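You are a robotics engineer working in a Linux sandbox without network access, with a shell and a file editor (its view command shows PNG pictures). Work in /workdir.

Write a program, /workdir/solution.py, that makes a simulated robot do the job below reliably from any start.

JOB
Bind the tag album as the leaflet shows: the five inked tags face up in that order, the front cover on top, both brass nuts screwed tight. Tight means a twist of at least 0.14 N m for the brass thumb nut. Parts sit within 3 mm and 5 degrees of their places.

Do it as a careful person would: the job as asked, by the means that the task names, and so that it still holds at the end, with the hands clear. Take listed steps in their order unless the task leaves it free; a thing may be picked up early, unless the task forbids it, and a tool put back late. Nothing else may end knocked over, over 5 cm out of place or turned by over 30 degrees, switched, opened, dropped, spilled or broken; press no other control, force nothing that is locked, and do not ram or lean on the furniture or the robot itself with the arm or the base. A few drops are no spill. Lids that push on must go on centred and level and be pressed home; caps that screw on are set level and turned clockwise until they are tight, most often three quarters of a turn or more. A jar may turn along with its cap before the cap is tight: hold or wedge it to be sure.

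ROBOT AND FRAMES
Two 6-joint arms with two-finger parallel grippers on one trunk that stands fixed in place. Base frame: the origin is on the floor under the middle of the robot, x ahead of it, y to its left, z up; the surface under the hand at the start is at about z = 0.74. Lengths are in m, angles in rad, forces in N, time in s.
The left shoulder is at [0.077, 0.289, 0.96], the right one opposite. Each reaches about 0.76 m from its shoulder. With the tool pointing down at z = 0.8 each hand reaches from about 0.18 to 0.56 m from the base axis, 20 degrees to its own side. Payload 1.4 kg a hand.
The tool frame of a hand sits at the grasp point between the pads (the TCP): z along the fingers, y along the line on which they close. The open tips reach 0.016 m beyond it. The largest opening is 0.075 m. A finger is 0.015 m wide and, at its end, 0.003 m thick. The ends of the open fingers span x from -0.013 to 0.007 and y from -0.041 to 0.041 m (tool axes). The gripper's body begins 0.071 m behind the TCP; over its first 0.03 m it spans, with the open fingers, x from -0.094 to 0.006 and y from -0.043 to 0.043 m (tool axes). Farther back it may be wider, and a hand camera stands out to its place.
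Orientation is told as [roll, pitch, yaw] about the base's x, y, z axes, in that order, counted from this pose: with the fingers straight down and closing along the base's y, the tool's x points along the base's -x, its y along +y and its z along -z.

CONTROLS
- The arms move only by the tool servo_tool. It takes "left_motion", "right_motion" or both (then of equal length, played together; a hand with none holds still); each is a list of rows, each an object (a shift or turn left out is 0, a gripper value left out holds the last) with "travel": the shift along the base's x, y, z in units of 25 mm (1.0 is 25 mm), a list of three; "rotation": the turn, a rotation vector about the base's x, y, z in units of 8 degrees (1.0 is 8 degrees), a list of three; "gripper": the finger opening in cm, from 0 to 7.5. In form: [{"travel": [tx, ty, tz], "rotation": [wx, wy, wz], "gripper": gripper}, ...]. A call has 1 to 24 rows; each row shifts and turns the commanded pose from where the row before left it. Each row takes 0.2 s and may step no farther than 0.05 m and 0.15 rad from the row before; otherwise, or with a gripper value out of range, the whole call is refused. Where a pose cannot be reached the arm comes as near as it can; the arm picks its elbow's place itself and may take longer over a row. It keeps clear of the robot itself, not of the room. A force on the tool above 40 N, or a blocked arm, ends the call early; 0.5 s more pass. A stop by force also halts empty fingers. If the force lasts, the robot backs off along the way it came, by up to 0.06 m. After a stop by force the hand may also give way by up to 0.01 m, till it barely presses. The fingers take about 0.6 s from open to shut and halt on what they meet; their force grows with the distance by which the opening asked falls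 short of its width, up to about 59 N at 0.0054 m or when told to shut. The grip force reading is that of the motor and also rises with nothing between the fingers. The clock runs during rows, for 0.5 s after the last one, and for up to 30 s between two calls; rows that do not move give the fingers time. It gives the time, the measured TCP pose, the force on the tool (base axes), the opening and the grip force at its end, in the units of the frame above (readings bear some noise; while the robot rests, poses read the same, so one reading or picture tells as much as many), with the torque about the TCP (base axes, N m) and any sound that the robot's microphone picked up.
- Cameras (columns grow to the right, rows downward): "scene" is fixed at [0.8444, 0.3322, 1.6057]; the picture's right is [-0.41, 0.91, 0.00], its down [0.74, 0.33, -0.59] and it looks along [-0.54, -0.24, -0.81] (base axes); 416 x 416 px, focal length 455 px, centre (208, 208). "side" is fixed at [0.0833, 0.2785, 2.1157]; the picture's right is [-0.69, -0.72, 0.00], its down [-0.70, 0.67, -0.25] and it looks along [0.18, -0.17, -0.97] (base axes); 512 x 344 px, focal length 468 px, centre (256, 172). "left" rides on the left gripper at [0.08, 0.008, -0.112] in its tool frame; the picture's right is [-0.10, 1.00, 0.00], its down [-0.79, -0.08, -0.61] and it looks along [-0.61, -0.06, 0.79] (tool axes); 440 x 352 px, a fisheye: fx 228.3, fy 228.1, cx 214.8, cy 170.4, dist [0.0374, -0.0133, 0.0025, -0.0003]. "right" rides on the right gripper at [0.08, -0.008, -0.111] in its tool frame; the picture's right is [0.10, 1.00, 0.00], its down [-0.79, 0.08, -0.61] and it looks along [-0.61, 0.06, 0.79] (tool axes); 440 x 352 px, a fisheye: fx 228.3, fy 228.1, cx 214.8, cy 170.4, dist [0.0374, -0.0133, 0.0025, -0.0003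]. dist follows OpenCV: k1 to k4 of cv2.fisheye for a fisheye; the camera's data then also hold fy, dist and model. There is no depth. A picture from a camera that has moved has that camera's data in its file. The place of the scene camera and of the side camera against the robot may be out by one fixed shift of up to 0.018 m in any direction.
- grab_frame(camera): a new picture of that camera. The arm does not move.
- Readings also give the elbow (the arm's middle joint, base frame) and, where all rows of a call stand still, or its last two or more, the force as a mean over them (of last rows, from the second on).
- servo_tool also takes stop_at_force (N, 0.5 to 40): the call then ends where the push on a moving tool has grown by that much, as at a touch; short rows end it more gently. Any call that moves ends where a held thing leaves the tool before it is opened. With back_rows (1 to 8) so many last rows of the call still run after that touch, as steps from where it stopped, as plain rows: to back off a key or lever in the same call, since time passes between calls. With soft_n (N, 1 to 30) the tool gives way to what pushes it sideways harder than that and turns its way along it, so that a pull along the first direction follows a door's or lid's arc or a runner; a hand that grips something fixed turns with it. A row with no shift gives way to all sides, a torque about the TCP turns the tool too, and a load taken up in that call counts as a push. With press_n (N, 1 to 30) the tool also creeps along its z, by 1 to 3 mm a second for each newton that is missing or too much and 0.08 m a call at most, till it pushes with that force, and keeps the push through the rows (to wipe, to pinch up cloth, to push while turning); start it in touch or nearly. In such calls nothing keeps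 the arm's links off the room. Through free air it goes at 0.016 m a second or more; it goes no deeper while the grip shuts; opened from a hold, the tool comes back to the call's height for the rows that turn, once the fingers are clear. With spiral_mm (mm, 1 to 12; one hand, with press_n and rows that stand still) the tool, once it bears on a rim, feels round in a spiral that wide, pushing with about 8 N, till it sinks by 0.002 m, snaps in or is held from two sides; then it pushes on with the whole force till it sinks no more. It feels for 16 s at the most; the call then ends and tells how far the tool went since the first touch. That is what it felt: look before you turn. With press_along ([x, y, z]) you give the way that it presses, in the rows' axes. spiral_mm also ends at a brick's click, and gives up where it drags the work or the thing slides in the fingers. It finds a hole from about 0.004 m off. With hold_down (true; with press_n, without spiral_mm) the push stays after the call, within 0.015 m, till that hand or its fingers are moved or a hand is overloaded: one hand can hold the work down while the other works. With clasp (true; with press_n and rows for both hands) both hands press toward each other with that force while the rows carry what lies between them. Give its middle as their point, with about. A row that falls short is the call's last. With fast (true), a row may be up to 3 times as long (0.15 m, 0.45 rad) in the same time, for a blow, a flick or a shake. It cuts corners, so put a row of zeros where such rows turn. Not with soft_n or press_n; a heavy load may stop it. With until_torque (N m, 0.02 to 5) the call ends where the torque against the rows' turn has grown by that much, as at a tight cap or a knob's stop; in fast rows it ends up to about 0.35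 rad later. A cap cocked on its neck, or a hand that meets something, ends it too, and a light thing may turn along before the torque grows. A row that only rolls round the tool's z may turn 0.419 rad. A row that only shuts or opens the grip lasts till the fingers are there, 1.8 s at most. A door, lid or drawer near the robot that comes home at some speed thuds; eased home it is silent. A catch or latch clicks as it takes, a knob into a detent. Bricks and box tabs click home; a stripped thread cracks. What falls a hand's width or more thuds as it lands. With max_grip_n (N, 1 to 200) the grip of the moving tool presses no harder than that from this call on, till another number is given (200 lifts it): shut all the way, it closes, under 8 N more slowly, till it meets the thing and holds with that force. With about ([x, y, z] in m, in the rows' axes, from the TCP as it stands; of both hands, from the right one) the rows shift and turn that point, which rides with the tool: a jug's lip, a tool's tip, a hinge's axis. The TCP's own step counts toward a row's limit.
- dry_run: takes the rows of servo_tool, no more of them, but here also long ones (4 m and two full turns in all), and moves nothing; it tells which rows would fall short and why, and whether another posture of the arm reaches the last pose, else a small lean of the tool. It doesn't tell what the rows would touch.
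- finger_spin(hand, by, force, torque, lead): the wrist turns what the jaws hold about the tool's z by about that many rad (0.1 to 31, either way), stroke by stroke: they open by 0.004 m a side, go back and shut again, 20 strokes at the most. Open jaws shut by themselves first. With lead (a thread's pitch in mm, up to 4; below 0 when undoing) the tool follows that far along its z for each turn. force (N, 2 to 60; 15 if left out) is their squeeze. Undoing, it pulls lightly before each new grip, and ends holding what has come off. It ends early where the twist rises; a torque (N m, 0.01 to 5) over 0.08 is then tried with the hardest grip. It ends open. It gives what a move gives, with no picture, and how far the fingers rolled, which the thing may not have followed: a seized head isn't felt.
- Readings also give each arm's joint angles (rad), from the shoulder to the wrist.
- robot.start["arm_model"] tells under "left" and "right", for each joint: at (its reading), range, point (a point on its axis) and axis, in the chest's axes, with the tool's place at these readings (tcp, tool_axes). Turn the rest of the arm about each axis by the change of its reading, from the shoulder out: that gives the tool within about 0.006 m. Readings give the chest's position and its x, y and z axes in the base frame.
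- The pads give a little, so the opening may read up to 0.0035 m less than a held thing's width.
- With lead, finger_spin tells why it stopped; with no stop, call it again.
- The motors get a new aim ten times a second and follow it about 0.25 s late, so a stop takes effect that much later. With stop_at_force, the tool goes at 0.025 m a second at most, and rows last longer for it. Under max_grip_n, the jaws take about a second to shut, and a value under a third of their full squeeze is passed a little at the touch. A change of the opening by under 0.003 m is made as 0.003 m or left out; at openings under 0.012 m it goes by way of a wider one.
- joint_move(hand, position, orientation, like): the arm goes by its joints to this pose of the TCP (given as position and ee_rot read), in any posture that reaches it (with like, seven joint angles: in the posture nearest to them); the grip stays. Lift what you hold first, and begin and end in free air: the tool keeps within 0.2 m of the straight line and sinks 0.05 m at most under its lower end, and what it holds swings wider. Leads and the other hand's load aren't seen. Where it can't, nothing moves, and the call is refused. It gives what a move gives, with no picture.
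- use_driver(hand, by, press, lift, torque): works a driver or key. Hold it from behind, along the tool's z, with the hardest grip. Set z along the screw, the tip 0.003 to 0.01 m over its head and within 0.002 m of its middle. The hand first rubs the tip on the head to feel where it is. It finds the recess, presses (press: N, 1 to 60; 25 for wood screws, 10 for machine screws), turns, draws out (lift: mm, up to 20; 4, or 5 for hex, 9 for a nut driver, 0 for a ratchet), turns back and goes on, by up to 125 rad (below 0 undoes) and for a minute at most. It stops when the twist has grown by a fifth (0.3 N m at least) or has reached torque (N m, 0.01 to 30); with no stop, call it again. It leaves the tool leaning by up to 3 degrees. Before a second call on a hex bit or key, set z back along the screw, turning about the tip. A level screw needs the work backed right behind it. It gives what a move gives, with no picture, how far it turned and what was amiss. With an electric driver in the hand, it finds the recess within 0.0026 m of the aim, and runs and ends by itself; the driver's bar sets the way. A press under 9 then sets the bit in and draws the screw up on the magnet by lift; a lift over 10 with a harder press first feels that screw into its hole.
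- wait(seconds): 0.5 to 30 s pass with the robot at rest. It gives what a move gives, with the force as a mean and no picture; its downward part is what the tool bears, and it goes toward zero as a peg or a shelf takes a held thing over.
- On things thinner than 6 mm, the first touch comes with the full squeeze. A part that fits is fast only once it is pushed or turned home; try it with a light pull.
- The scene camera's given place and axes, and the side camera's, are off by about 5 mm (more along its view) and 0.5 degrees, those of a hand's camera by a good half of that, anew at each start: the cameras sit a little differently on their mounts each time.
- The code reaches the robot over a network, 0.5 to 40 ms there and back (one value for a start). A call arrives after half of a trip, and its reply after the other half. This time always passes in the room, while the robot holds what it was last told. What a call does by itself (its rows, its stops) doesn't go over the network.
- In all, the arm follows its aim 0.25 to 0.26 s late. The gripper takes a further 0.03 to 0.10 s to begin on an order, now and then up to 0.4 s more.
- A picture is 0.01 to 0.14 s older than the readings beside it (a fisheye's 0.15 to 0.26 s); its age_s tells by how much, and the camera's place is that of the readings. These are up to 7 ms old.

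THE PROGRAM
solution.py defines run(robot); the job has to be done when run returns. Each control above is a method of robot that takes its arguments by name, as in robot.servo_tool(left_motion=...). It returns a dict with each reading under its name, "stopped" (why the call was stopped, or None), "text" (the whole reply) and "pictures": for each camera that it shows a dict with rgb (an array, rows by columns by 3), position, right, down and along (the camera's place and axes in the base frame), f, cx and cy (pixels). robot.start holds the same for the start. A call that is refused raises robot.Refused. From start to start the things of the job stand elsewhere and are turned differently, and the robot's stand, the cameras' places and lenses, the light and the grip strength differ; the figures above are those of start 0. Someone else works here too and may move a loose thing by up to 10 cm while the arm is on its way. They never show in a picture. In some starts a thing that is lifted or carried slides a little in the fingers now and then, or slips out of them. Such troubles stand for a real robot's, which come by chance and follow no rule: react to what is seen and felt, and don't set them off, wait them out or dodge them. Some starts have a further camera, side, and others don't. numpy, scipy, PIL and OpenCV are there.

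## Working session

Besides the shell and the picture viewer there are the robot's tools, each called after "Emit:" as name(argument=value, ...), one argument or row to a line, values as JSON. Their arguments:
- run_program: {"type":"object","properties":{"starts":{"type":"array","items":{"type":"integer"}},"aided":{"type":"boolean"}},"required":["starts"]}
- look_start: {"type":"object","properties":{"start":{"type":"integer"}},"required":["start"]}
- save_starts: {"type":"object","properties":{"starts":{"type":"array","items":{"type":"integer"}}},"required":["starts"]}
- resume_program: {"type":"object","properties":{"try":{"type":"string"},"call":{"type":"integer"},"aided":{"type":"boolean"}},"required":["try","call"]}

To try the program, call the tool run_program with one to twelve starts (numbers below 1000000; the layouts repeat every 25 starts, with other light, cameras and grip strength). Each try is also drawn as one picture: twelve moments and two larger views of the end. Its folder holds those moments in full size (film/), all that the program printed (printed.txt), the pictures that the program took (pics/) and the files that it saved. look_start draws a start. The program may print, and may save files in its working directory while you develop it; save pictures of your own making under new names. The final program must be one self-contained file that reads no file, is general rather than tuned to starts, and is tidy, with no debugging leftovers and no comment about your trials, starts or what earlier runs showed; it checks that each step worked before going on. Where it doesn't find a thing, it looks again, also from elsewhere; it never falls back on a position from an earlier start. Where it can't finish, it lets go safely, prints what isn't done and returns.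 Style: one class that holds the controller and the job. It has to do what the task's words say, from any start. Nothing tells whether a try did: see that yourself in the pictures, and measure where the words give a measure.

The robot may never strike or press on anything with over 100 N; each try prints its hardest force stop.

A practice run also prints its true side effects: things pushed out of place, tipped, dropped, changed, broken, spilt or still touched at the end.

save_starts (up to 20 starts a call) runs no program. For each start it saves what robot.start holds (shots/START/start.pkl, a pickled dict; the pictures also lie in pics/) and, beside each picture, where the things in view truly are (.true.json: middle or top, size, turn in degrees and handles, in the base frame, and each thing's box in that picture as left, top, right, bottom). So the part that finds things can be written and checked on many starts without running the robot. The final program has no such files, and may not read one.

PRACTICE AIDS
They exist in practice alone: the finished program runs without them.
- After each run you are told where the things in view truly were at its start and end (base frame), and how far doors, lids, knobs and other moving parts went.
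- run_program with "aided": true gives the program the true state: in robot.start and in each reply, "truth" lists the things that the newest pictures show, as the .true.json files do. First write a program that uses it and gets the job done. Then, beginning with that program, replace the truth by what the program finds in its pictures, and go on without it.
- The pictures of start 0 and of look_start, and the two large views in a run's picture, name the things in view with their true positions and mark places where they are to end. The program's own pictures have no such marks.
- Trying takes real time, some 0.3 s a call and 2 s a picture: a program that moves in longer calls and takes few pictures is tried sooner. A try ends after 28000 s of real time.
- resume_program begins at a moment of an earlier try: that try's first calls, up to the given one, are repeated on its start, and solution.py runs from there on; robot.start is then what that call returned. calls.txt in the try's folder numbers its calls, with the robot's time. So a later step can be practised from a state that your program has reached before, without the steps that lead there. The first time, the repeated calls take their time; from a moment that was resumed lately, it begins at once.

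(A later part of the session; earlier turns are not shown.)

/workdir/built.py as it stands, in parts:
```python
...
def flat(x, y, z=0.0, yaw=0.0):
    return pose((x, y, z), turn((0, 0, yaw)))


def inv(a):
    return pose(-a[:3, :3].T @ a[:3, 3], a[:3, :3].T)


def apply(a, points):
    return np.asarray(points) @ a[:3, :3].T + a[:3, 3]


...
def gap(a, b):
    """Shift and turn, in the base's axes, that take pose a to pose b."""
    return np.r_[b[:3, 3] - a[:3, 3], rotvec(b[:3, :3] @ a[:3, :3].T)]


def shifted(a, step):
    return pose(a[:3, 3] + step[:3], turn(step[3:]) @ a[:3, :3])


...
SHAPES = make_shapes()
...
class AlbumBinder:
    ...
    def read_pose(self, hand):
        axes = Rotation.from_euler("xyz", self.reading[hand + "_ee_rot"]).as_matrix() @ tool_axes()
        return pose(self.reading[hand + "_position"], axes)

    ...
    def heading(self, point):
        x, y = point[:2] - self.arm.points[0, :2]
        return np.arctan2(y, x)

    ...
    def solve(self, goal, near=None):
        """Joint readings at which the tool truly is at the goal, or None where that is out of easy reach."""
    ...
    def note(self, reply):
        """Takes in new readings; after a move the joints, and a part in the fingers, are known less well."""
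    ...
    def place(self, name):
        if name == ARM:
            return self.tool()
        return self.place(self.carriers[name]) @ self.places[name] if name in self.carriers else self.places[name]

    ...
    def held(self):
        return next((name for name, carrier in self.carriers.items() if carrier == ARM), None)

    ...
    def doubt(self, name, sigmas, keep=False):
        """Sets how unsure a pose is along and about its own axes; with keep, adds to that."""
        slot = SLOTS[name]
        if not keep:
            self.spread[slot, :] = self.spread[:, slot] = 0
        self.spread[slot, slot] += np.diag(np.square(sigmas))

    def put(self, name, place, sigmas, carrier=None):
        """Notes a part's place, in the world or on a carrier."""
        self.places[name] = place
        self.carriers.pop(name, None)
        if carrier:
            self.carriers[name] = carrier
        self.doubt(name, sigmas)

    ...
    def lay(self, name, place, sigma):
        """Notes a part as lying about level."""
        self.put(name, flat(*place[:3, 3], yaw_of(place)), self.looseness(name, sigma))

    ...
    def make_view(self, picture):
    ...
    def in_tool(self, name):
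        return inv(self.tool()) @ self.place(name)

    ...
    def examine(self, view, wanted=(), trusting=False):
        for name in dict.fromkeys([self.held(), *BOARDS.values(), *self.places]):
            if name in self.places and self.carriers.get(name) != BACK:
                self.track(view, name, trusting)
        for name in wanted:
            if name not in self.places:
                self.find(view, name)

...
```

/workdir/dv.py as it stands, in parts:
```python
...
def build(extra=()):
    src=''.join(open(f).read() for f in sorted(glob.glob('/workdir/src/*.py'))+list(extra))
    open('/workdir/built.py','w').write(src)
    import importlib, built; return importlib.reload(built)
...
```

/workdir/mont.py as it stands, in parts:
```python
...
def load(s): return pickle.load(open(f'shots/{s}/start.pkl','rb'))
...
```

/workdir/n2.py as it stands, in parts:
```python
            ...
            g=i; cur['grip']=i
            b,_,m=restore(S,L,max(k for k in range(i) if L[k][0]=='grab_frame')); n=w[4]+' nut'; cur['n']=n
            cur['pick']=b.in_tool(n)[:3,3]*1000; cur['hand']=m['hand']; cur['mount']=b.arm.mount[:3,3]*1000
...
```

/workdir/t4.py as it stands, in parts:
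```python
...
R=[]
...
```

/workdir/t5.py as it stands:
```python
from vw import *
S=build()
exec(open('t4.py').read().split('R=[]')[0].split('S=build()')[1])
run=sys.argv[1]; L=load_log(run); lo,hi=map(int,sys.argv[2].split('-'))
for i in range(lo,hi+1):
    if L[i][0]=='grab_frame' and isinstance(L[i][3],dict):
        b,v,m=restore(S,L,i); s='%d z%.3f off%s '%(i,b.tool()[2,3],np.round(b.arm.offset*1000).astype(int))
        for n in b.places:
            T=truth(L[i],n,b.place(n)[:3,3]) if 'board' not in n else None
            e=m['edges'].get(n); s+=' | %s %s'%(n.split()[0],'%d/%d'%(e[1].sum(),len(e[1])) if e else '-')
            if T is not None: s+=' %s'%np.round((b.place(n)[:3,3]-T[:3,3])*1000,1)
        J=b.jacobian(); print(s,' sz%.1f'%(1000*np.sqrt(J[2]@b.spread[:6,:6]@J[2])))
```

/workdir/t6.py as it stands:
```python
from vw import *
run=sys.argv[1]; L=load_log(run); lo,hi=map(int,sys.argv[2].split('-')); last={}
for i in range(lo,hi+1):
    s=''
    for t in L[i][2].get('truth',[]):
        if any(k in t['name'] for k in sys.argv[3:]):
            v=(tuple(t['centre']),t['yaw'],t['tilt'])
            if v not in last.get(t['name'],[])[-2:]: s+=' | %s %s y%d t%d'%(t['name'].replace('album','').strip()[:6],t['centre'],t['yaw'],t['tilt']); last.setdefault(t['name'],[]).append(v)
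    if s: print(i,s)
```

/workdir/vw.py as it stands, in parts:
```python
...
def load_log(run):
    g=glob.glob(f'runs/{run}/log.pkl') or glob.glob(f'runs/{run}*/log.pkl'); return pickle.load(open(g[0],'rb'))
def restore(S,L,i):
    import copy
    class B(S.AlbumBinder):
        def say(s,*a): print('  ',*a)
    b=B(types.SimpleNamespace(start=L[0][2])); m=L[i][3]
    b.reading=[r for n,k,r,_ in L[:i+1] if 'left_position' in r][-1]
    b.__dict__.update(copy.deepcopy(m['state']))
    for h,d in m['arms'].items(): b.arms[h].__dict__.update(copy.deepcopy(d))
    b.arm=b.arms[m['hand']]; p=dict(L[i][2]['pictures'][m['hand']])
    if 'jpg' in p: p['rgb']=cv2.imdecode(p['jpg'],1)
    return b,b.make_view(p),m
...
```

View /workdir/v/a.png

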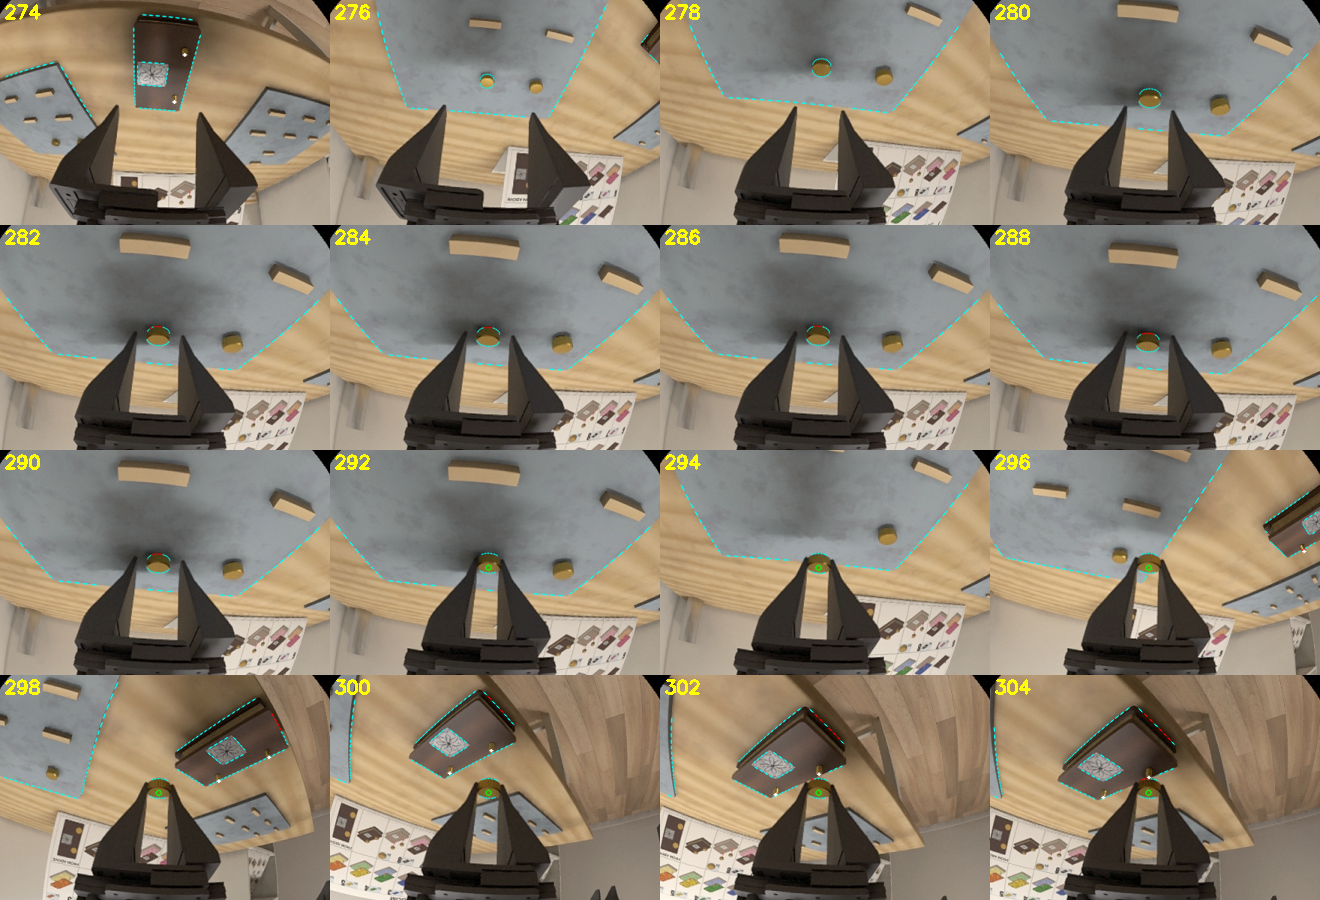

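```bash
cd /workdir && export OMP_NUM_THREADS=1 && python n2.py 028_start3 028_start4 | cut -c1-140; python t6.py 028_start26 276-306 nut | cut -c1-150;  python t5.py 028_start26 274-306 | cut -c1-170; python vw.py 028_start26 290-294,304 -s 4 -c 4 -b 170,105,250,185
```

```text
028_start30 r 0.25 1 true [ 0.9 -0.3  7.4] pick-true [-0.2  0.2  0.4] est-true [-0.5  0.1  0.5]
028_start30 r 0.25 1 true [1.1 0.2 7.4] pick-true [ 0.3 -0.2 -0.8] est-true [ 0.7 -0.4  0.1]
028_start32 r 0.45 1 true [0.4 0.3 7.8] pick-true [-0.2  0.3 -0.5] est-true [-5.7 -0.  -0.1]
028_start32 r 0.45 3 true [0.4 0.3 7.5] pick-true [-0.9  0.3 -2.1] est-true [ 1.4 -0.4 -0. ]
028_start32 r 0.25 1 true [3.1 0.9 6.9] pick-true [ 0.9 -0.  -1.1] est-true [ 0.  -0.2 -0.8]
028_start35 r 0.25 1 true [0.8 0.2 9.4] pick-true [-1.2 -0.3 -0.1] est-true [-1.4 -0.6  0.1]
028_start35 r 0.25 1 true [1.3 0.  8.5] pick-true [-0.7  0.4  0.2] est-true [-0.5  0.2  0.3]
028_start36 r 0.25 2 true [-0.4  0.   8.3] pick-true [-2.1  0.4  0.5] est-true [-1.1  0.3  0.3]
028_start36 r 0.25 1 true [-1.6  0.7  7.1] pick-true [-0.9  1.2  0.1] est-true [-0.9  0.9 -0.5]
028_start37 r 0.25 1 true [0.1 0.4 7.3] pick-true [-0.8 -0.2 -0.4] est-true [-0.6 -0.4 -0.2]
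028_start37 r 0.25 1 true [2.5 0.7 8.1] pick-true [ 0.1 -0.1 -0.7] est-true [-0.  -0.3 -0.5]
028_start38 r 0.25 2 true [-0.2  0.8  8. ] pick-true [-1.5  0.3 -0.7] est-true [-1.7  0.2 -0.5]
028_start38 r 0.25 1 true [0.5 0.7 8.9] pick-true [-1.5  0.5 -0.5] est-true [-1.  -0.  -0.4]
028_start39 r 0.45 2 true [ 0.4  0.3 10.6] pick-true [-3.1 -0.4  0.1] est-true [-2.3 -0.5  0.2]
028_start39 r 0.55 1 true [ 0.   0.6 11.2] pick-true [-2.  -0.3 -0.6] est-true [-1.1 -0.4 -0.1]
028_start40 r 0.25 1 true [ 0.3 -0.1  7.7] pick-true [-0.7 -0.   0.1] est-true [-0.8 -0.4  0.3]
028_start40 r 0.25 2 true [0.6 0.  9.9] pick-true [-2.  -0.9  1.8] est-true [-0.9  0.2  0.2]
028_start41 r 0.25 1 true [-0.1 -0.2  6.2] pick-true [ 0.4  1.  -0.1] est-true [0.2 0.6 0.6]
028_start41 r 0.25 1 true [1.6 0.3 6.7] pick-true [0.4 0.1 0. ] est-true [ 0.2  0.1 -0. ]
028_start48 r 0.25 1 true [-0.5  0.2  7.4] pick-true [-0.3  0.1 -0.2] est-true [-0.6 -0.1  0.1]
028_start48 r 0.25 1 true [1.4 0.5 7. ] pick-true [-0.7  0.4 -0.4] est-true [-0.7  0.1 -0.1]
dp [-0.79  0.12 -0.24] [0.97 0.45 0.72]
de [-0.83 -0.05 -0.03] [1.35 0.37 0.34]
276  | brass  [0.602, -0.102, 0.754] y101 t0 | brass  [0.616, -0.171, 0.754] y101 t0
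291  | brass  [0.616, -0.17, 0.754] y101 t0
292  | brass  [0.602, -0.102, 0.754] y101 t0
293  | brass  [0.614, -0.17, 0.791] y101 t1
294  | brass  [0.614, -0.17, 0.79] y101 t1
295  | brass  [0.602, -0.102, 0.754] y101 t0 | brass  [0.537, -0.093, 0.796] y113 t1
297  | brass  [0.46, -0.013, 0.805] y125 t0
298  | brass  [0.602, -0.102, 0.754] y101 t0
299  | brass  [0.381, 0.062, 0.811] y136 t0
301  | brass  [0.38, 0.061, 0.783] y136 t1
302  | brass  [0.602, -0.102, 0.754] y101 t0
303  | brass  [0.383, 0.065, 0.777] y136 t1
305  | brass  [0.385, 0.066, 0.777] y137 t1
306  | brass  [0.602, -0.102, 0.754] y101 t0
274 z0.826 off[-14 -11  31 -51 -28 -44]  | album 8/8 [ 6.4 -0.5  0. ] | right 18/18 | front 60/60 [ 6.1 -0.4 -0.2]  sz0.9
276 z0.858 off[-15 -24  41 -49 -36 -42]  | album 3/3 [6.4 0.2 0. ] | right 45/45 | front 4/4 [6.2 0.2 0.2] | first 24/24 [ 6.4 -0.9  0.2]  sz0.2
278 z0.824 off[-18 -25  46 -54 -39 -43]  | album - [6.4 0.4 0. ] | right 41/41 | front - [6.2 0.4 0.2] | first 24/24 [ 5.8 -0.9  0.7]  sz0.1
280 z0.785 off[-20 -21  40 -51 -40 -45]  | album - [6.5 0.5 0. ] | right 35/35 | front - [6.3 0.5 0.2] | first 24/24 [ 5.6 -1.   0.9]  sz0.1
282 z0.770 off[-17 -21  39 -51 -41 -45]  | album - [6.5 0.5 0. ] | right 31/31 | front - [6.3 0.5 0.2] | first 20/24 [ 5.4 -1.1  1.1]  sz0.1
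284 z0.770 off[-18 -20  40 -49 -41 -47]  | album - [6.6 0.5 0. ] | right 31/31 | front - [6.3 0.5 0.2] | first 21/24 [ 5.3 -1.1  1.2]  sz0.1
286 z0.770 off[-17 -20  38 -50 -41 -46]  | album - [6.6 0.5 0. ] | right 31/31 | front - [6.3 0.5 0.2] | first 21/24 [ 5.2 -1.1  1.4]  sz0.1
288 z0.766 off[-17 -21  39 -51 -42 -46]  | album - [6.6 0.5 0. ] | right 32/32 | front - [6.3 0.5 0.2] | first 19/24 [ 5.2 -1.1  1.4]  sz0.1
290 z0.768 off[-19 -20  36 -51 -42 -46]  | album - [6.6 0.5 0. ] | right 31/31 | front - [6.3 0.5 0.2] | first 20/24 [ 5.1 -1.1  1.4]  sz0.1
292 z0.768 off[-18 -21  38 -50 -42 -46]  | album - [6.6 0.5 0. ] | right 32/32 | front - [6.4 0.5 0.2] | first 12/12 [-0.3 -3.3  4.7]  sz0.1
294 z0.808 off[-18 -24  34 -54 -42 -46]  | album - [6.6 0.5 0. ] | right 37/37 | front - [6.3 0.5 0.2] | first 12/12 [ 3.5 -2.8  9.1]  sz0.1
296 z0.809 off[-17 -20  36 -52 -37 -46]  | album 12/12 [5.7 0.3 0. ] | right 31/31 | front 22/23 [5.  0.2 0.1] | first 12/12 [-0.5 -4.1  4. ]  sz0.4
298 z0.818 off[-13 -17  34 -52 -32 -47]  | album 18/18 [ 5.7 -0.4  0. ] | right 32/32 | front 46/50 [ 5.1 -0.9  0.2] | first 12/12 [ 0.9 -5.6  3.9]  sz0.3
300 z0.825 off[-10 -14  34 -48 -28 -49]  | album 24/26 [ 5.7 -0.3  0. ] | right 19/19 | front 42/42 [ 5.1 -0.9  0.3] | first 12/12 [ 0.9 -6.7  4.5]  sz0.4
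302 z0.797 off[-10 -12  32 -48 -28 -49]  | album 21/26 [ 5.6 -0.2  0. ] | right 18/18 | front 35/35 [ 5.1 -0.9  0.3] | first 11/12 [ 0.7 -6.2  4.7]  sz0.3
304 z0.790 off[-10 -12  31 -49 -28 -50]  | album 21/26 [ 5.6 -1.2  0. ] | right 17/17 | front 34/34 [ 5.2 -0.8  0.3] | first 9/12 [ 0.7 -6.7  3.8]  sz0.3
306 z0.791 off[-10 -12  31 -47 -28 -50]  | album 22/26 [ 5.6 -1.2  0. ] | right 16/16 | front 35/35 [ 5.2 -0.8  0.3] | first 10/12 [ 0.7 -6.2  4.5]  sz0.3
```

View /workdir/v/a.png

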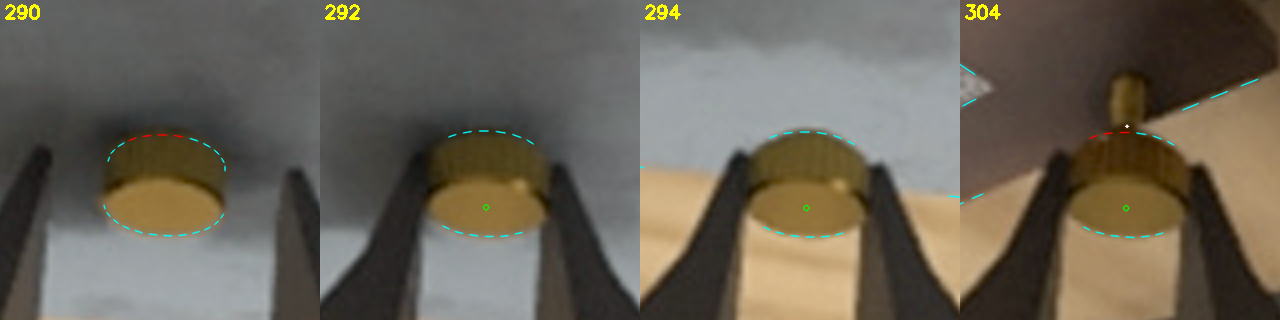

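```bash
cd /workdir && export OMP_NUM_THREADS=1 && python n2.py 026 028 >/dev/null; cat > n5.py <<'E'
from vw import *
S=build(); C=[c for c in pickle.load(open('n2.pkl','rb')) if not(c['run']=='028_start26' and c['grip']>300)]
def pic(e,h):
    p=dict(e[2]['pictures'][h]); p['rgb']=cv2.imdecode(p['jpg'],1); return p
def run_one(L,c,mode):
    notes=[l.split() for l in open(f"runs/{c['run']}/notes.txt")]
    i0=max(int(w[0]) for w in notes if w[3:5]==['nut','grip'] and int(w[0])<c['grip']); n=c['n']
    b,v,m=restore(S,L,i0); b.say=lambda *a:None; b.mode=mode
    p=b.place(n); b.lay(n,S.flat(*p[:2,3],0.748+S.NUT_HEIGHT if p[2,3]>0.757 and p[2,3]<0.763 else p[2,3],b.heading(p[:3,3])),0.003)
    if 'z' in mode: b.doubt(n,[.003,.003,0,0,0,0])
    for i in range(i0+1,c['calls'][0]+1):
        e=L[i]
        if e[0]=='grab_frame': b.examine(b.make_view(pic(e,b.arm.hand)),[n] if not b.held() else [])
        elif 'left_position' in e[2]: b.note(e[2])
        if i==c['grip']:
            if n not in b.places: return np.full(6,np.nan)
            pick=b.in_tool(n)[:3,3]*1000; b.put(n,b.in_tool(n),[.002,.002,0,0,0,0],S.ARM)
    T=np.mean(c['T'],0)
    return np.r_[c['A']@(pick-T),c['A']@(b.places[n][:3,3]*1000-T)]
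orig=S.AlbumBinder.marks
def marks(s,view,name,steps):
    if name not in S.NUTS: return orig(s,view,name,steps)
    full=S.SHAPES[name].marks; eye=S.apply(S.inv(s.in_tool(name)),s.arm.mount[:3,3]); f=(full[:,2:4]@eye[:2])/np.linalg.norm(eye[:2])
    lim=.5 if 'c' in s.mode else 0 if 'h' in s.mode else 2
    if 'H' in s.mode and name==s.held(): lim=0
    S.SHAPES[name].marks=full[f<lim]
    try: return orig(s,view,name,steps)
    finally: S.SHAPES[name].marks=full
S.AlbumBinder.marks=marks
modes=sys.argv[1].split(','); R={m:[] for m in modes}; last=None
for c in C:
    if c['run']!=last: L=load_log(c['run']); last=c['run']
    for m in modes: R[m].append(run_one(L,c,m))
for m in modes:
    X=np.array(R[m]); print(m,'mean',np.nanmean(X,0),'sd',np.nanstd(X,0),'ray',np.sort(X[:,3]).round(1)[[0,1,2,3,4,-4,-3,-2,-1]])
pickle.dump(R,open('n5_%s.pkl'%modes[0],'wb'))
E
(python n5.py o,H,zH > v/o1.txt 2>&1 &) ; sleep 3; python n5.py c,zc,zh; sleep 20; cat v/o1.txt
```

```text
c mean [ 0.27  0.07  0.09  0.74 -0.18  0.14] sd [0.88 0.8  0.79 0.99 0.45 0.48] ray [-1.3 -0.9 -0.8 -0.4 -0.3  2.5  2.5  2.7  3.5]
zc mean [ 0.35  0.06  0.09  0.82 -0.19  0.14] sd [0.81 0.8  0.79 1.02 0.46 0.48] ray [-1.8 -1.2 -0.6 -0.6 -0.4  2.5  2.6  3.1  3.6]
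zh mean [ 0.37  0.07  0.05  0.84 -0.19  0.14] sd [0.92 0.81 0.78 1.13 0.46 0.49] ray [-1.9 -1.7 -1.4 -0.6 -0.5  2.4  2.6  3.1  4. ]
o mean [-0.56  0.16  0.08 -1.   -0.05  0.15] sd [0.98 0.82 0.75 1.8  0.43 0.47] ray [-9.2 -5.3 -4.9 -3.2 -2.4  0.4  0.5  0.7  1.2]
H mean [-0.56  0.16  0.08 -0.02 -0.15  0.14] sd [0.98 0.82 0.75 1.01 0.44 0.48] ray [-2.5 -1.9 -1.6 -1.6 -1.3  1.1  2.   2.1  2.1]
zH mean [-0.02  0.17  0.1   0.56 -0.18  0.14] sd [0.75 0.82 0.75 0.98 0.46 0.49] ray [-1.7 -1.5 -1.2 -0.9 -0.7  2.1  2.5  2.6  3.1]
```

```bash
cd /workdir && export OMP_NUM_THREADS=1 && for s in 36 41 35; do echo "== $s"; n=$(grep -n "come to rest" runs/028_start$s/notes.txt | head -1 | cut -d: -f1); sed -n "$((n-19)),$((n+0))p" runs/028_start$s/notes.txt | grep -v refit | cut -c1-120; done
```

```text
== 36
714 1054s r settle 0 0.71 [-0.   0.6  1.4 -0.1 -0.5  0.9]
715 1055s r grip album back 0.0187 52.7
734 1078s r settle 0 3.59 [  3.8   3.3   3.8   9.4 -14.    0.6]
736 1079s r settle 1 3.66 [  4.    3.5   3.7  10.5 -16.5  15.9]
738 1081s r settle 2 3.58 [  3.9   3.4   3.5  10.8 -17.   17.7]
740 1083s r settle 3 3.52 [  4.    3.4   3.4  12.3 -16.8  21.1]
742 1085s r settle 4 3.49 [  3.9   3.4   3.4  13.  -16.8  21.1]
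744 1087s r settle 5 3.3 [  3.7   3.3   3.1  13.2 -16.4  21.5]
746 1089s r settle 6 2.61 [  3.3   1.9   2.6   7.6 -16.3  21.2]
748 1091s r settle 7 2.58 [  3.1   2.    2.6   9.2 -15.5  21.3]
750 1092s r settle 8 2.5 [  3.    2.    2.5   9.4 -15.1  21.8]
752 1094s r settle 9 2.34 [  2.7   1.9   2.3   9.  -14.6  23.3]
754 1096s r settle 10 2.3 [  2.7   1.8   2.3   8.7 -15.1  22.2]
756 1097s r settle 11 2.27 [  2.6   1.8   2.3   9.2 -14.9  21.9]
757 1099s r MISHAP the hand does not come to rest at the album back
== 41
695 1021s r settle 2 1.44 [ -1.4  -1.7  -1.4   6.6   2.4 -15. ]
697 1023s r settle 3 1.6 [ -1.5  -1.8  -1.5   6.4   2.4 -13.5]
699 1024s r settle 4 1.98 [ -2.4  -1.8  -2.    8.2   6.4 -13.6]
701 1026s r settle 5 1.91 [ -2.4  -1.8  -1.8   7.3   5.3 -13.1]
703 1028s r settle 6 2.03 [ -2.5  -1.8  -2.    7.2   5.8 -11.5]
705 1030s r settle 7 2.06 [ -2.4  -1.9  -2.    7.4   5.9 -12.6]
707 1031s r settle 8 2.01 [ -2.5  -1.8  -1.9   6.8   5.2 -12. ]
709 1033s r settle 9 1.96 [-2.4 -1.8 -1.9  7.   4.8 -9.7]
711 1035s r settle 10 2.02 [-2.5 -1.8 -1.9  6.7  3.8 -8.1]
713 1037s r settle 11 2.11 [-2.6 -1.8 -2.   5.9  4.3 -7.8]
714 1038s r MISHAP the hand does not come to rest at the album back
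== 35
723 1118s r settle 1 2.59 [ 2.8  2.7  2.5 11.2 -3.8  0.1]
725 1120s r settle 2 2.52 [ 2.7  2.7  2.4 11.1 -3.5  0.1]
727 1121s r settle 3 2.49 [ 2.7  2.7  2.4 10.8 -3.6  0.1]
729 1123s r settle 4 2.31 [ 2.6  2.4  2.2 11.1 -2.3 -0.5]
731 1125s r settle 5 2.17 [ 2.5  2.3  2.  10.4 -1.9 -2.4]
733 1126s r settle 6 2.04 [ 2.3  2.2  1.9  9.9 -1.5 -4.4]
735 1128s r settle 7 2.06 [ 2.3  2.2  1.9  9.6 -1.8 -3.9]
737 1130s r settle 8 1.98 [ 2.2  2.1  1.8  9.4 -1.4 -4. ]
739 1132s r settle 9 1.94 [ 2.2  2.1  1.8  9.2 -1.4 -3.9]
741 1134s r settle 10 1.9 [ 2.1  2.1  1.7  9.1 -1.  -3.8]
743 1135s r settle 11 1.87 [ 2.1  2.1  1.7  8.8 -0.8 -3.6]
744 1137s r MISHAP the hand does not come to rest at the album back
```

```bash
cd /workdir && export OMP_NUM_THREADS=1 && grep -v "refit\|settle\| try \|signs" runs/028_start36/notes.txt | awk '$1>=680 && $1<=830' | cut -c1-120; python t6.py 028_start36 700-790 back | cut -c1-150; python vw.py 028_start36 714,716,718,724,726,728,730,732,734,746,756 -s 1 -c 4 -b 60,20,380,250
```

```text
697 1025s r grip second nut 0.0185 52.5
699 1030s r turn 14.39 0.091 0.07 along 0.01 [2.4, 3.7, 13.2] 0.0182
701 1036s r turn 16.0 0.051 0.066 along 0.01 [3.1, 0.3, 12.5] 0.0182
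704 1039s r == screw second nut
708 1048s r shift 1 0.15 -2.220446049250313e-16 [-0.  0.]
715 1055s r grip album back 0.0187 52.7
757 1099s r MISHAP the hand does not come to rest at the album back
791 1140s r MISHAP the hand does not come to rest at the album back
825 1181s r MISHAP the hand does not come to rest at the album back
700  | back [0.355, -0.073, 0.755] y-125 t0
717  | back [0.354, -0.074, 0.756] y-125 t0
719  | back [0.378, -0.082, 0.757] y-91 t2
721  | back [0.382, -0.077, 0.755] y-91 t0
```

View /workdir/v/a.png

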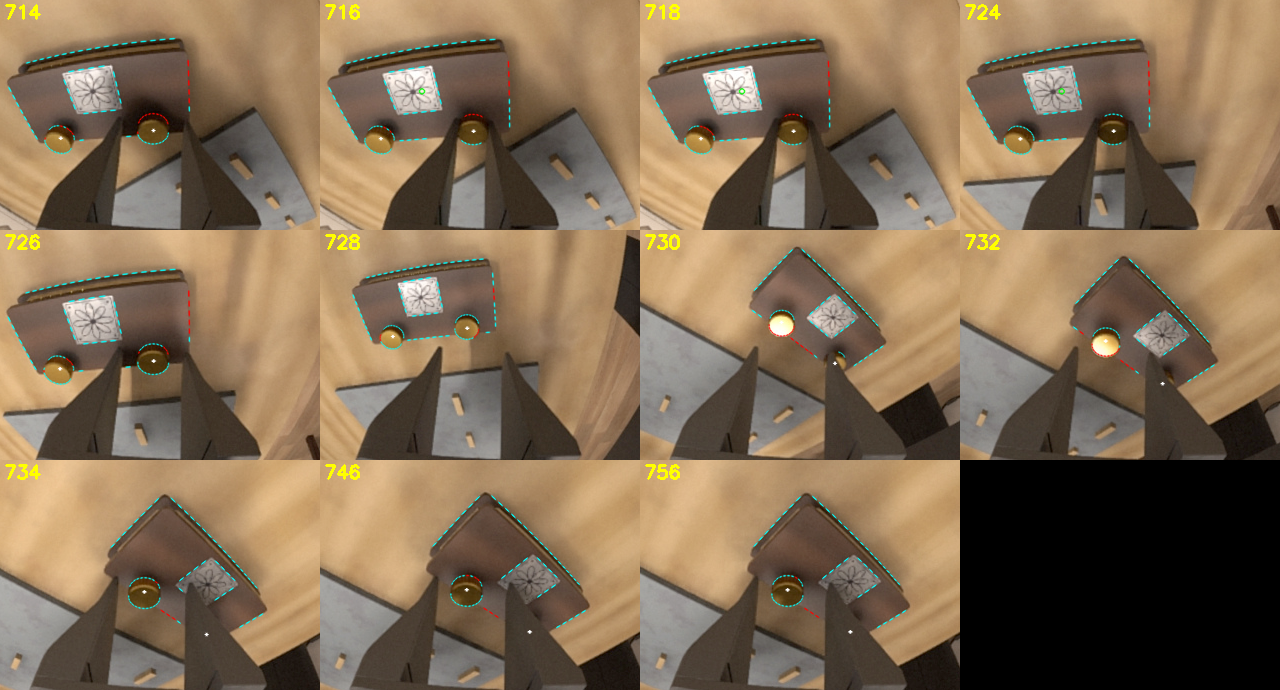

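```bash
cd /workdir && export OMP_NUM_THREADS=1 && cat > j1.py <<'E'
from vw import *
S=build(); L=load_log(sys.argv[1]); lo,hi=map(int,sys.argv[2].split('-'))
np.set_printoptions(precision=0,suppress=True,linewidth=220,formatter={'float':'{:5.0f}'.format})
prev=None
for i in range(lo,hi+1):
    if L[i][0]=='grab_frame' and isinstance(L[i][3],dict):
        b,v,m=restore(S,L,i); a=b.arm; off=a.offset; a.offset=np.zeros(6); b.leeway=lambda q:1; c=b.solve(a.command,a.angles)
        print(i,'q',a.angles*1000,'cmd-q',(c-a.angles)*1000,'lag-',a.lag[0]*1000,'lag+',a.lag[1]*1000)
E
python j1.py 028_start36 694-756; python j1.py 028_start41 688-714;
```

```text
694 q [  646   700  1672   782  1431 -1580] cmd-q [    2     1   -29    20     3    -0] lag- [   -6   -29   -40     1   -17   -10] lag+ [   15    30    -4    39    22    20]
696 q [  646   700  1672   782  1431 -1588] cmd-q [    4     1   -29    20     3     9] lag- [   -6   -29   -40     1   -17    -9] lag+ [   15    30    -4    39    22    20]
699 q [  599   724  1641   639  1573   -59] cmd-q [   -8    50    18     1    21    19] lag- [   -6   -29   -40     1   -17    -9] lag+ [   15    30    -4    39    22    20]
701 q [  557   702  1682   770  1721  1513] cmd-q [   12    46    22    50    57    13] lag- [   -6   -29   -40     1   -17    -9] lag+ [   15    30    -4    39    22    20]
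704 q [  553   700  1682   764  1719  1513] cmd-q [    8     3   -22    26     5     5] lag- [   -6   -29   -40     1   -17    -9] lag+ [   15    30    -4    39    22    20]
708 q [  674   499  1695   866  1573   -33] cmd-q [    6     9   -39    28     1     6] lag- [   -6   -25   -40     2   -18    -9] lag+ [   15    30    -4    42    22    20]
710 q [  754   548  1670   794  1573   -45] cmd-q [    7    20   -53    34     2     6] lag- [   -6   -25   -40     4   -18    -9] lag+ [   16    37    -4    42    22    20]
712 q [  756   628  1726   672  1578   -40] cmd-q [    7    12   -48    25     1     2] lag- [   -6   -25   -40     4   -18    -9] lag+ [   17    40    -4    42    22    20]
714 q [  757   675  1726   609  1576   -40] cmd-q [    7     7   -26    28     3     4] lag- [   -6   -25   -40     4   -18    -9] lag+ [   17    39    -4    42    22    20]
716 q [  759   675  1728   607  1578   -40] cmd-q [    5     7   -28    30     1     4] lag- [   -6   -25   -40     4   -18    -9] lag+ [   17    39    -4    42    22    20]
718 q [  759   672  1728   614  1578   -40] cmd-q [    5    -3   -28    35     2     5] lag- [   -6   -29   -40     4   -18    -9] lag+ [   17    39    -4    47    22    20]
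720 q [  731   658  1747   665  1496  -654] cmd-q [    9     7   -44    14    -2    -1] lag- [   -5   -28   -40     4   -19   -11] lag+ [   17    39    -4    45    22    20]
722 q [  733   667  1744   642  1494  -660] cmd-q [    7    11   -35    17    -1     4] lag- [   -5   -28   -40     1   -20   -11] lag+ [   17    42    -4    45    22    20]
724 q [  733   668  1740   646  1494  -660] cmd-q [    6    16   -39    21    -4    -1] lag- [   -5   -28   -40     1   -21   -13] lag+ [   17    45    -4    45    22    20]
726 q [  735   668  1742   646  1494  -660] cmd-q [    4    16   -41    21    -4    -1] lag- [   -5   -28   -40     1   -21   -13] lag+ [   17    45    -4    45    22    20]
728 q [  733   564  1695   812  1496  -660] cmd-q [    8    15   -43    22    -2     4] lag- [   -5   -26   -40     1   -21   -13] lag+ [   17    45    -4    45    22    20]
730 q [  642   712  1459  1011  1426 -1600] cmd-q [   10     1   -39    22     4     9] lag- [   -4   -26   -40     1   -20   -10] lag+ [   17    42    -4    45    22    20]
732 q [  646   752  1487   932  1435 -1602] cmd-q [    7    -1   -29    21    -1     7] lag- [   -4   -26   -40     0   -20   -10] lag+ [   17    38    -4    45    22    20]
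734 q [  646   787  1524   855  1431 -1599] cmd-q [    9     5   -34    21     3     4] lag- [   -4   -26   -40    -0   -20   -10] lag+ [   17    37    -4    45    22    19]
736 q [  646   787  1522   855  1431 -1585] cmd-q [    7     6   -36    22     1     6] lag- [   -4   -26   -40    -0   -20   -10] lag+ [   17    37    -4    45    22    20]
738 q [  646   787  1522   855  1431 -1583] cmd-q [    7     6   -38    22     1    10] lag- [   -4   -26   -40    -0   -20   -10] lag+ [   17    37    -4    45    22    22]
740 q [  646   787  1522   855  1431 -1578] cmd-q [    7     6   -37    22     1     6] lag- [   -4   -26   -40    -0   -20   -10] lag+ [   17    37    -4    45    22    21]
742 q [  646   787  1522   855  1431 -1578] cmd-q [    7     6   -37    22     1     6] lag- [   -4   -26   -40    -0   -20   -10] lag+ [   17    37    -4    45    22    21]
744 q [  646   787  1520   855  1431 -1578] cmd-q [    7     6   -35    22     1     6] lag- [   -4   -26   -40    -0   -20   -10] lag+ [   17    37    -4    45    22    21]
746 q [  646   787  1518   855  1426 -1580] cmd-q [    7     6   -34    22     4     8] lag- [   -4   -26   -40    -0   -19   -10] lag+ [   17    37    -4    45    22    21]
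748 q [  646   787  1517   855  1428 -1580] cmd-q [    7     6   -32    22     2     6] lag- [   -4   -26   -40    -0   -19   -10] lag+ [   17    37    -4    45    22    21]
750 q [  646   787  1517   855  1428 -1580] cmd-q [    7     6   -33    22     1     6] lag- [   -4   -26   -40    -0   -19   -10] lag+ [   17    37    -4    45    22    21]
752 q [  646   787  1517   855  1428 -1578] cmd-q [    7     6   -32    22     1     4] lag- [   -4   -26   -40    -0   -19   -10] lag+ [   17    37    -4    45    22    21]
754 q [  646   787  1517   855  1428 -1580] cmd-q [    7     6   -32    22     1     8] lag- [   -4   -26   -40    -0   -19   -10] lag+ [   17    37    -4    45    22    21]
756 q [  646   787  1517   855  1428 -1580] cmd-q [    7     6   -32    22     1     6] lag- [   -4   -26   -40    -0   -19   -10] lag+ [   17    37    -4    45    22    21]
688 q [  583   850  1400   953  1712  1618] cmd-q [   -2   -19    29   -28     6    -4] lag- [  -14   -50     4   -47   -20   -20] lag+ [    9    16    40    -4    21    12]
691 q [  672   857  1381   949  1428 -1510] cmd-q [   -0   -18    34   -20    -0    -7] lag- [  -14   -50     4   -46   -20   -21] lag+ [    9    16    40    -4    21    12]
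693 q [  670   857  1379   974  1429 -1510] cmd-q [   -0   -17    32   -30    -0    -4] lag- [  -14   -50     4   -46   -20   -21] lag+ [    9    16    40    -4    21    12]
695 q [  670   857  1379   974  1429 -1527] cmd-q [   -2   -17    29   -25     1    -4] lag- [  -14   -50     4   -46   -20   -21] lag+ [    9    16    40    -4    21    12]
697 q [  670   857  1379   976  1429 -1525] cmd-q [   -2   -17    28   -27     1    -4] lag- [  -14   -50     4   -46   -20   -21] lag+ [    9    16    40    -4    21    12]
699 q [  670   857  1377   976  1433 -1525] cmd-q [   -2   -17    31   -25    -1    -4] lag- [  -14   -50     4   -46   -20   -21] lag+ [    9    16    40    -4    21    12]
701 q [  670   857  1377   974  1433 -1525] cmd-q [   -2   -17    30   -23     0    -4] lag- [  -14   -50     4   -46   -20   -21] lag+ [    9    16    40    -4    21    12]
703 q [  670   857  1377   974  1433 -1522] cmd-q [   -2   -17    30   -25     0    -3] lag- [  -14   -50     4   -46   -20   -21] lag+ [    9    16    40    -4    21    13]
705 q [  670   857  1377   974  1433 -1524] cmd-q [   -2   -17    31   -25     0    -2] lag- [  -14   -50     4   -46   -20   -21] lag+ [    9    16    40    -4    21    13]
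707 q [  670   857  1377   974  1433 -1524] cmd-q [   -2   -17    31   -25     0    -4] lag- [  -14   -50     4   -46   -20   -21] lag+ [    9    16    40    -4    21    13]
709 q [  670   857  1377   974  1433 -1522] cmd-q [   -2   -17    30   -25     0    -3] lag- [  -14   -50     4   -46   -20   -21] lag+ [    9    16    40    -4    21    13]
711 q [  670   857  1375   976  1433 -1520] cmd-q [   -2   -17    32   -27     0    -3] lag- [  -14   -50     4   -46   -20   -21] lag+ [    9    16    40    -4    21    13]
713 q [  670   857  1375   974  1433 -1520] cmd-q [   -2   -17    30   -23     0    -4] lag- [  -14   -50     4   -46   -20   -21] lag+ [    9    16    40    -4    21    13]
```

```bash
cd /workdir && export OMP_NUM_THREADS=1 && cat > j2.py <<'E'
from vw import *
S=build(); L=load_log(sys.argv[1]); hand='right'
print(L[735][2]['text'][:1500]); print({k:(v if k!='right_motion' else v[:2]) for k,v in L[735][1].items()})
np.set_printoptions(precision=0,suppress=True,linewidth=220,formatter={'float':'{:5.1f}'.format})
b=S.AlbumBinder(types.SimpleNamespace(start=L[0][2])); b.arm=b.arms[hand]
C={d:b.read_pose(hand) for d in (9,3,2)}; acc=[]
for i,(n,a,r,m) in enumerate(L):
    if n=='servo_tool' and hand+'_motion' in a:
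        for d in C:
            for row in a[hand+'_motion']: C[d]=S.shifted(C[d],np.r_[np.round(row['travel'],d)*.025,np.round(row['rotation'],d)*np.radians(8)])
        b.reading=r; last=a[hand+'_motion'][-1]
        acc.append([S.gap(b.read_pose(hand),C[d])*1000 for d in C])
        if len(acc)==25: X=np.median(acc,0); print(i,*X); acc=[]
E
python j2.py 028_start36
```

```text
time_s: 1079.4
left_position: [0.3044, 0.4742, 0.932]
left_ee_rot: [-0.026, -0.136, 0.637]
left_wrist_force: [-0.1, -0.3, -0.6]
left_moment: [0.0, 0.02, 0.0]
left_width: 0.0703
left_gripper_force: 0.0
left_joint angles: [-0.634, 0.164, 0.0, 1.824, 1.018, 1.545, 0.003]
left_elbow: [0.1111, 0.3369, 1.2199]
right_position: [0.4101, -0.0613, 0.7809]
right_ee_rot: [0.023, -0.139, 2.229]
right_wrist_force: [-0.6, 0.4, 0.5]
right_moment: [-0.03, 0.01, 0.05]
right_width: 0.0447
right_gripper_force: 0.2
right_joint angles: [0.646, 0.787, 0.0, 1.522, 0.855, 1.431, -1.585]
right_elbow: [0.2249, -0.175, 1.146]
right joints allow a turn about the tool's z of: [3.84, -0.349]
chest position: [0.0001, -0.0001, 0.9599]
chest axes: [[1.0, 0.0, 0.0], [0.0, 1.0, 0.0], [0.0, 0.0, 1.0]]
{'right_motion': [{'travel': [0.11944601220739814, 0.07230677834118904, 0.10534128221035832], 'rotation': [0.049604138939001195, -0.03798317812621939, -0.18106126157067204]}, {'travel': [0.0589961777437642, 0.045136454978791374, 0.053651572154134186], 'rotation': [0.022330264085646916, -0.02927684438869409, -0.040121108608341734]}]}
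212 [  0.9   0.8   2.3   1.2  -6.4   0.9] [  0.9   0.8   2.3   1.5  -6.5   0.4] [  0.8   0.1   3.3  -0.5  -5.2  -0.2]
262 [  1.9  -0.1   1.0   1.1  -4.9   0.0] [  1.9  -0.2   1.1   0.2  -5.9  -0.4] [  2.7  -1.1   2.8  -4.5   6.9   7.0]
310 [  3.3   0.1   1.7   1.8  -6.2   2.6] [  3.4   0.0   1.9   0.8  -7.1   1.8] [  4.2  -0.5   2.9  10.9   5.5   7.5]
357 [  2.5   0.7   1.7   2.0  -3.6   0.5] [  2.5   0.7   1.8   3.4  -5.0   0.2] [  3.3   0.1   3.2 -12.9  11.1  11.7]
398 [  2.2   1.1   1.6  -2.2  -3.6   1.1] [  2.1   1.2   1.8  -2.2  -2.7   2.3] [  6.9  -0.2   0.5 -18.9  -2.3  21.8]
441 [  2.4   2.5   2.5   2.9  -7.2   1.4] [  2.2   2.5   2.7   5.0  -7.8   3.3] [ 10.0   0.2  -1.8 -13.1 -16.8  21.6]
482 [  3.0   2.5   2.9   0.3  -7.4  -0.2] [  2.6   2.5   3.0  -0.5  -6.7   2.1] [ 13.1  -0.1  -4.4 -12.2 -13.0  35.1]
525 [  2.6   1.6   3.7  -1.6  -5.8  -3.1] [  2.1   1.6   3.8  -3.2  -5.2  -1.1] [ 15.1  -1.1  -3.9 -15.8   5.0  37.0]
570 [  2.0   2.3   3.3   0.1  -2.6  -1.7] [  1.5   2.4   3.5  -0.8  -1.5   0.1] [ 16.3  -0.7  -6.6 -15.1   3.7  36.0]
616 [  3.3   2.5   4.3   1.5  -3.3   0.3] [  2.8   2.5   4.4   2.1  -5.6   2.6] [ 18.0   0.1  -7.1  -8.2   6.1  30.3]
658 [  2.1   3.2   4.6  -2.7  -3.6   0.0] [  1.5   3.2   4.8   0.9  -2.8   2.4] [ 18.7   2.4  -8.1  -3.1 -11.4  25.9]
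702 [  2.6   3.3   5.4  -1.2  -5.5   0.4] [  2.2   3.4   5.8   1.8  -4.7   2.5] [ 22.7   3.3 -11.4 -12.7  -4.0  27.2]
749 [  3.7   6.1   5.6   3.5  -5.7   1.9] [  3.3   6.3   5.9   6.4  -5.6   3.2] [ 23.4   6.5 -14.1  -7.2  -2.1  33.1]
793 [  2.1   5.0   4.5   0.1  -3.0   2.6] [  1.7   5.2   4.9   3.9  -1.9   3.8] [ 22.8   4.7 -14.7 -12.7 -13.4  37.7]
837 [  2.1   5.0   5.5   0.4  -2.3   3.1] [  1.4   5.1   5.9   3.3  -2.4   4.6] [ 25.3   3.4 -13.9  -7.0 -12.1  39.1]
883 [  2.9   5.2   6.1   0.6  -4.1   2.0] [  2.2   5.3   6.5   5.0  -5.0   3.1] [ 26.3   1.2 -14.5  -6.2 -16.8  35.9]
928 [  2.8   6.1   6.5   3.0  -4.1   0.9] [  2.2   6.2   6.9   8.3  -3.9   1.9] [ 25.4   1.2 -11.7 -10.2 -17.6  43.2]
971 [  3.4   6.4   7.7   4.2  -7.4   1.8] [  2.7   6.4   8.2   9.7  -8.3   3.1] [ 25.7   2.0 -10.0 -11.3 -19.8  45.1]
1017 [  3.4   6.2   7.3   2.7  -7.5   1.2] [  2.8   6.2   8.0   8.0  -9.1   3.0] [ 26.3   0.7  -8.2 -12.5 -18.6  43.6]
1063 [  3.3   6.0   6.9   2.6  -6.4   1.5] [  2.6   6.0   7.5   8.0  -8.2   3.2] [ 29.3   0.7  -6.3  -9.7 -18.4  51.0]
```

```bash
cd /workdir && export OMP_NUM_THREADS=1 && for s in 36 39 42 48; do n=$(grep "not where it was" runs/028_start$s/notes.txt | head -1 | cut -d' ' -f1); echo "== $s $n"; awk -v n=$n '$1>=n-6 && $1<=n+12' runs/028_start$s/notes.txt | grep -v "signs\|settle" | cut -c1-100; python t6.py 028_start$s $((n-8))-$((n+12)) nut | cut -c1-150; done
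```

```text
== 36 289
283 378s r seated front cover 1.0 [-0.9 -0.1  0.8  3.2  1.8 -2.6]
283 378s r == screw first nut
285 382s r try first nut 0.8 24 1.0
285 382s r nut grip 0.25
289 386s r refit first nut 0 0 24
289 386s r lost first nut 0 24
289 386s r try first nut 0.81 24 0.96
289 386s r MISHAP the first nut is not where it was
293 394s r try album back 0.61 40 1.0
295 398s r try right board 0.42 43 1.0
295 398s r try first nut 0.82 24 1.0
295 398s r nut grip 0.25
281  | brass  [0.446, -0.294, 0.754] y54 t0 | brass  [0.455, -0.368, 0.754] y86 t0
288  | brass  [0.419, -0.416, 0.754] y68 t0
289  | brass  [0.446, -0.294, 0.754] y54 t0
== 39 311
305 370s r seated front cover 1.0 [-0.6  0.1  0.4  2.2  1.1 -8.6]
305 370s r == screw first nut
307 373s r try first nut 0.83 24 1.0
307 373s r nut grip 0.35
311 378s r refit first nut 0 6 24
311 378s r lost first nut 6 24
311 378s r try first nut 0.75 24 0.96
311 378s r MISHAP the first nut is not where it was
315 385s r try right board 0.33 28 1.0
315 385s r try album back 0.52 38 1.0
317 388s r try right board 0.5 43 1.0
317 388s r try first nut 0.82 24 0.96
317 388s r nut grip 0.45
303  | brass  [0.573, -0.106, 0.754] y89 t0 | brass  [0.571, -0.176, 0.754] y89 t0
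310  | brass  [0.619, -0.115, 0.754] y94 t0
311  | brass  [0.573, -0.106, 0.754] y89 t0
== 42 327
321 401s r seated front cover 1.0 [ -0.5   0.2  -0.   -0.2   0.8 -12.5]
321 401s r == screw first nut
323 404s r try first nut 0.71 24 0.83
323 404s r nut grip 0.25
327 408s r refit first nut 0 4 24
327 408s r lost first nut 4 24
327 408s r try first nut 0.77 24 1.0
327 408s r MISHAP the first nut is not where it was
331 415s r try album back 0.53 39 1.0
333 419s r try right board 0.43 41 1.0
333 419s r try first nut 0.84 24 0.62
335 422s r try first nut 0.63 24 0.67
337 425s r try first nut 0.8 24 1.0
337 425s r nut grip 0.25
319  | brass  [0.45, -0.205, 0.754] y90 t0 | brass  [0.45, -0.275, 0.754] y90 t0
326  | brass  [0.376, -0.249, 0.754] y96 t0
== 48 536
532 806s r try second nut 0.82 24 1.0
532 806s r nut grip 0.25
536 811s r refit second nut 0 0 24
536 811s r lost second nut 0 24
536 811s r try second nut 0.81 24 1.0
536 811s r MISHAP the second nut is not where it was
540 818s r try album back 0.52 51 0.53
540 818s r try album back 0.52 50 0.48
540 818s r try album back 0.45 42 0.88
542 821s r try right board 0.5 42 1.0
544 824s r try second nut 0.62 24 1.0
544 824s r nut grip 0.25
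528  | brass  [0.418, -0.204, 0.754] y84 t0 | brass  [0.349, 0.007, 0.769] y49 t0
535  | brass  [0.406, -0.255, 0.754] y93 t0
```

```bash
cd /workdir && export OMP_NUM_THREADS=1 && awk '$1>=327 && $1<=420' runs/028_start42/notes.txt | grep -v "signs\|refit" | cut -c1-130; python t6.py 028_start42 320-508 nut | cut -c1-150 | head -30; python vw.py 028_start42 323-362 -s 1 -c 4 -b 60,0,380,230
```

```text
327 408s r lost first nut 4 24
327 408s r try first nut 0.77 24 1.0
327 408s r MISHAP the first nut is not where it was
331 415s r try album back 0.53 39 1.0
333 419s r try right board 0.43 41 1.0
333 419s r try first nut 0.84 24 0.62
335 422s r try first nut 0.63 24 0.67
337 425s r try first nut 0.8 24 1.0
337 425s r nut grip 0.25
343 432s r settle 0 0.67 [-0.9 -0.7 -0.1 -2.6  2.3  0.3]
344 ! servo_tool stopped in row 3 (right hand): the held thing left the tool; the commanded pose is now the measured one []
344 434s r MISHAP the right arm stopped early (stopped in row 3 (right hand): the held thing left the tool; the commanded pose is 
349 442s r try album back 0.54 40 0.98
351 446s r try right board 0.43 41 1.0
351 446s r try first nut 0.75 24 0.5
353 449s r try first nut 0.63 24 0.67
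355 452s r try first nut 0.79 24 1.0
355 452s r nut grip 0.25
363 460s r settle 0 1.14 [-1.7  0.5 -0.3  1.1  1.1  0.6]
365 462s r settle 1 0.7 [  1.    0.4  -0.1  -0.4 -10.1   5.2]
366 ! servo_tool stopped in row 1 (right hand): the held thing left the tool; the commanded pose is now the measured one []
366 464s r MISHAP the right arm stopped early (stopped in row 1 (right hand): the held thing left the tool; the commanded pose is 
371 472s r try album back 0.52 40 1.0
373 476s r try right board 0.43 41 1.0
373 476s r try first nut 0.75 24 0.5
375 479s r try first nut 0.64 24 0.67
377 483s r try first nut 0.8 24 1.0
377 483s r nut grip 0.25
385 491s r settle 0 0.63 [-0.4  0.6 -0.8  0.  -0.8  7. ]
386 494s r grip first nut 0.0 23.5
386 494s r MISHAP the fingers missed the first nut
390 501s r try album back 0.53 40 0.98
392 505s r try right board 0.42 40 1.0
394 508s r try first nut 0.63 24 0.67
396 512s r try first nut 0.82 24 1.0
396 512s r nut grip 0.25
404 520s r settle 0 2.27 [-2.5  0.8 -2.3  1.7  2.3  2. ]
406 522s r settle 1 1.82 [-2.3  0.5 -1.4  1.   0.1  8. ]
408 523s r settle 2 1.25 [-1.7  0.4 -0.8 -0.1 -2.4 10.3]
410 525s r settle 3 0.56 [-0.3  0.4 -0.7 -1.9 -7.4 14.4]
411 528s r grip first nut 0.0 26.1
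411 528s r MISHAP the fingers missed the first nut
415 536s r try album back 0.52 40 0.98
417 540s r try right board 0.42 39 1.0
419 542s r try first nut 0.64 24 0.62
320  | brass  [0.45, -0.205, 0.754] y90 t0 | brass  [0.45, -0.275, 0.754] y90 t0
326  | brass  [0.376, -0.249, 0.754] y96 t0
344  | brass  [0.452, -0.278, 0.754] y92 t1
345  | brass  [0.452, -0.278, 0.754] y92 t0
346  | brass  [0.376, -0.249, 0.754] y96 t0
366  | brass  [0.457, -0.28, 0.754] y82 t0
386  | brass  [0.459, -0.284, 0.754] y83 t2
387  | brass  [0.376, -0.249, 0.754] y96 t0 | brass  [0.46, -0.285, 0.754] y82 t0
411  | brass  [0.464, -0.288, 0.754] y94 t0
412  | brass  [0.376, -0.249, 0.754] y96 t0
432  | brass  [0.465, -0.291, 0.754] y95 t4
433  | brass  [0.467, -0.29, 0.754] y98 t0
434  | brass  [0.376, -0.249, 0.754] y96 t0
450  | brass  [0.472, -0.293, 0.754] y82 t0
470  | brass  [0.474, -0.296, 0.754] y84 t0
471  | brass  [0.376, -0.249, 0.754] y96 t0
488  | brass  [0.477, -0.298, 0.754] y83 t2
489  | brass  [0.477, -0.298, 0.754] y83 t0
490  | brass  [0.376, -0.249, 0.754] y96 t0
504  | brass  [0.48, -0.304, 0.754] y80 t2
505  | brass  [0.48, -0.305, 0.754] y79 t0
506  | brass  [0.376, -0.249, 0.754] y96 t0
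```

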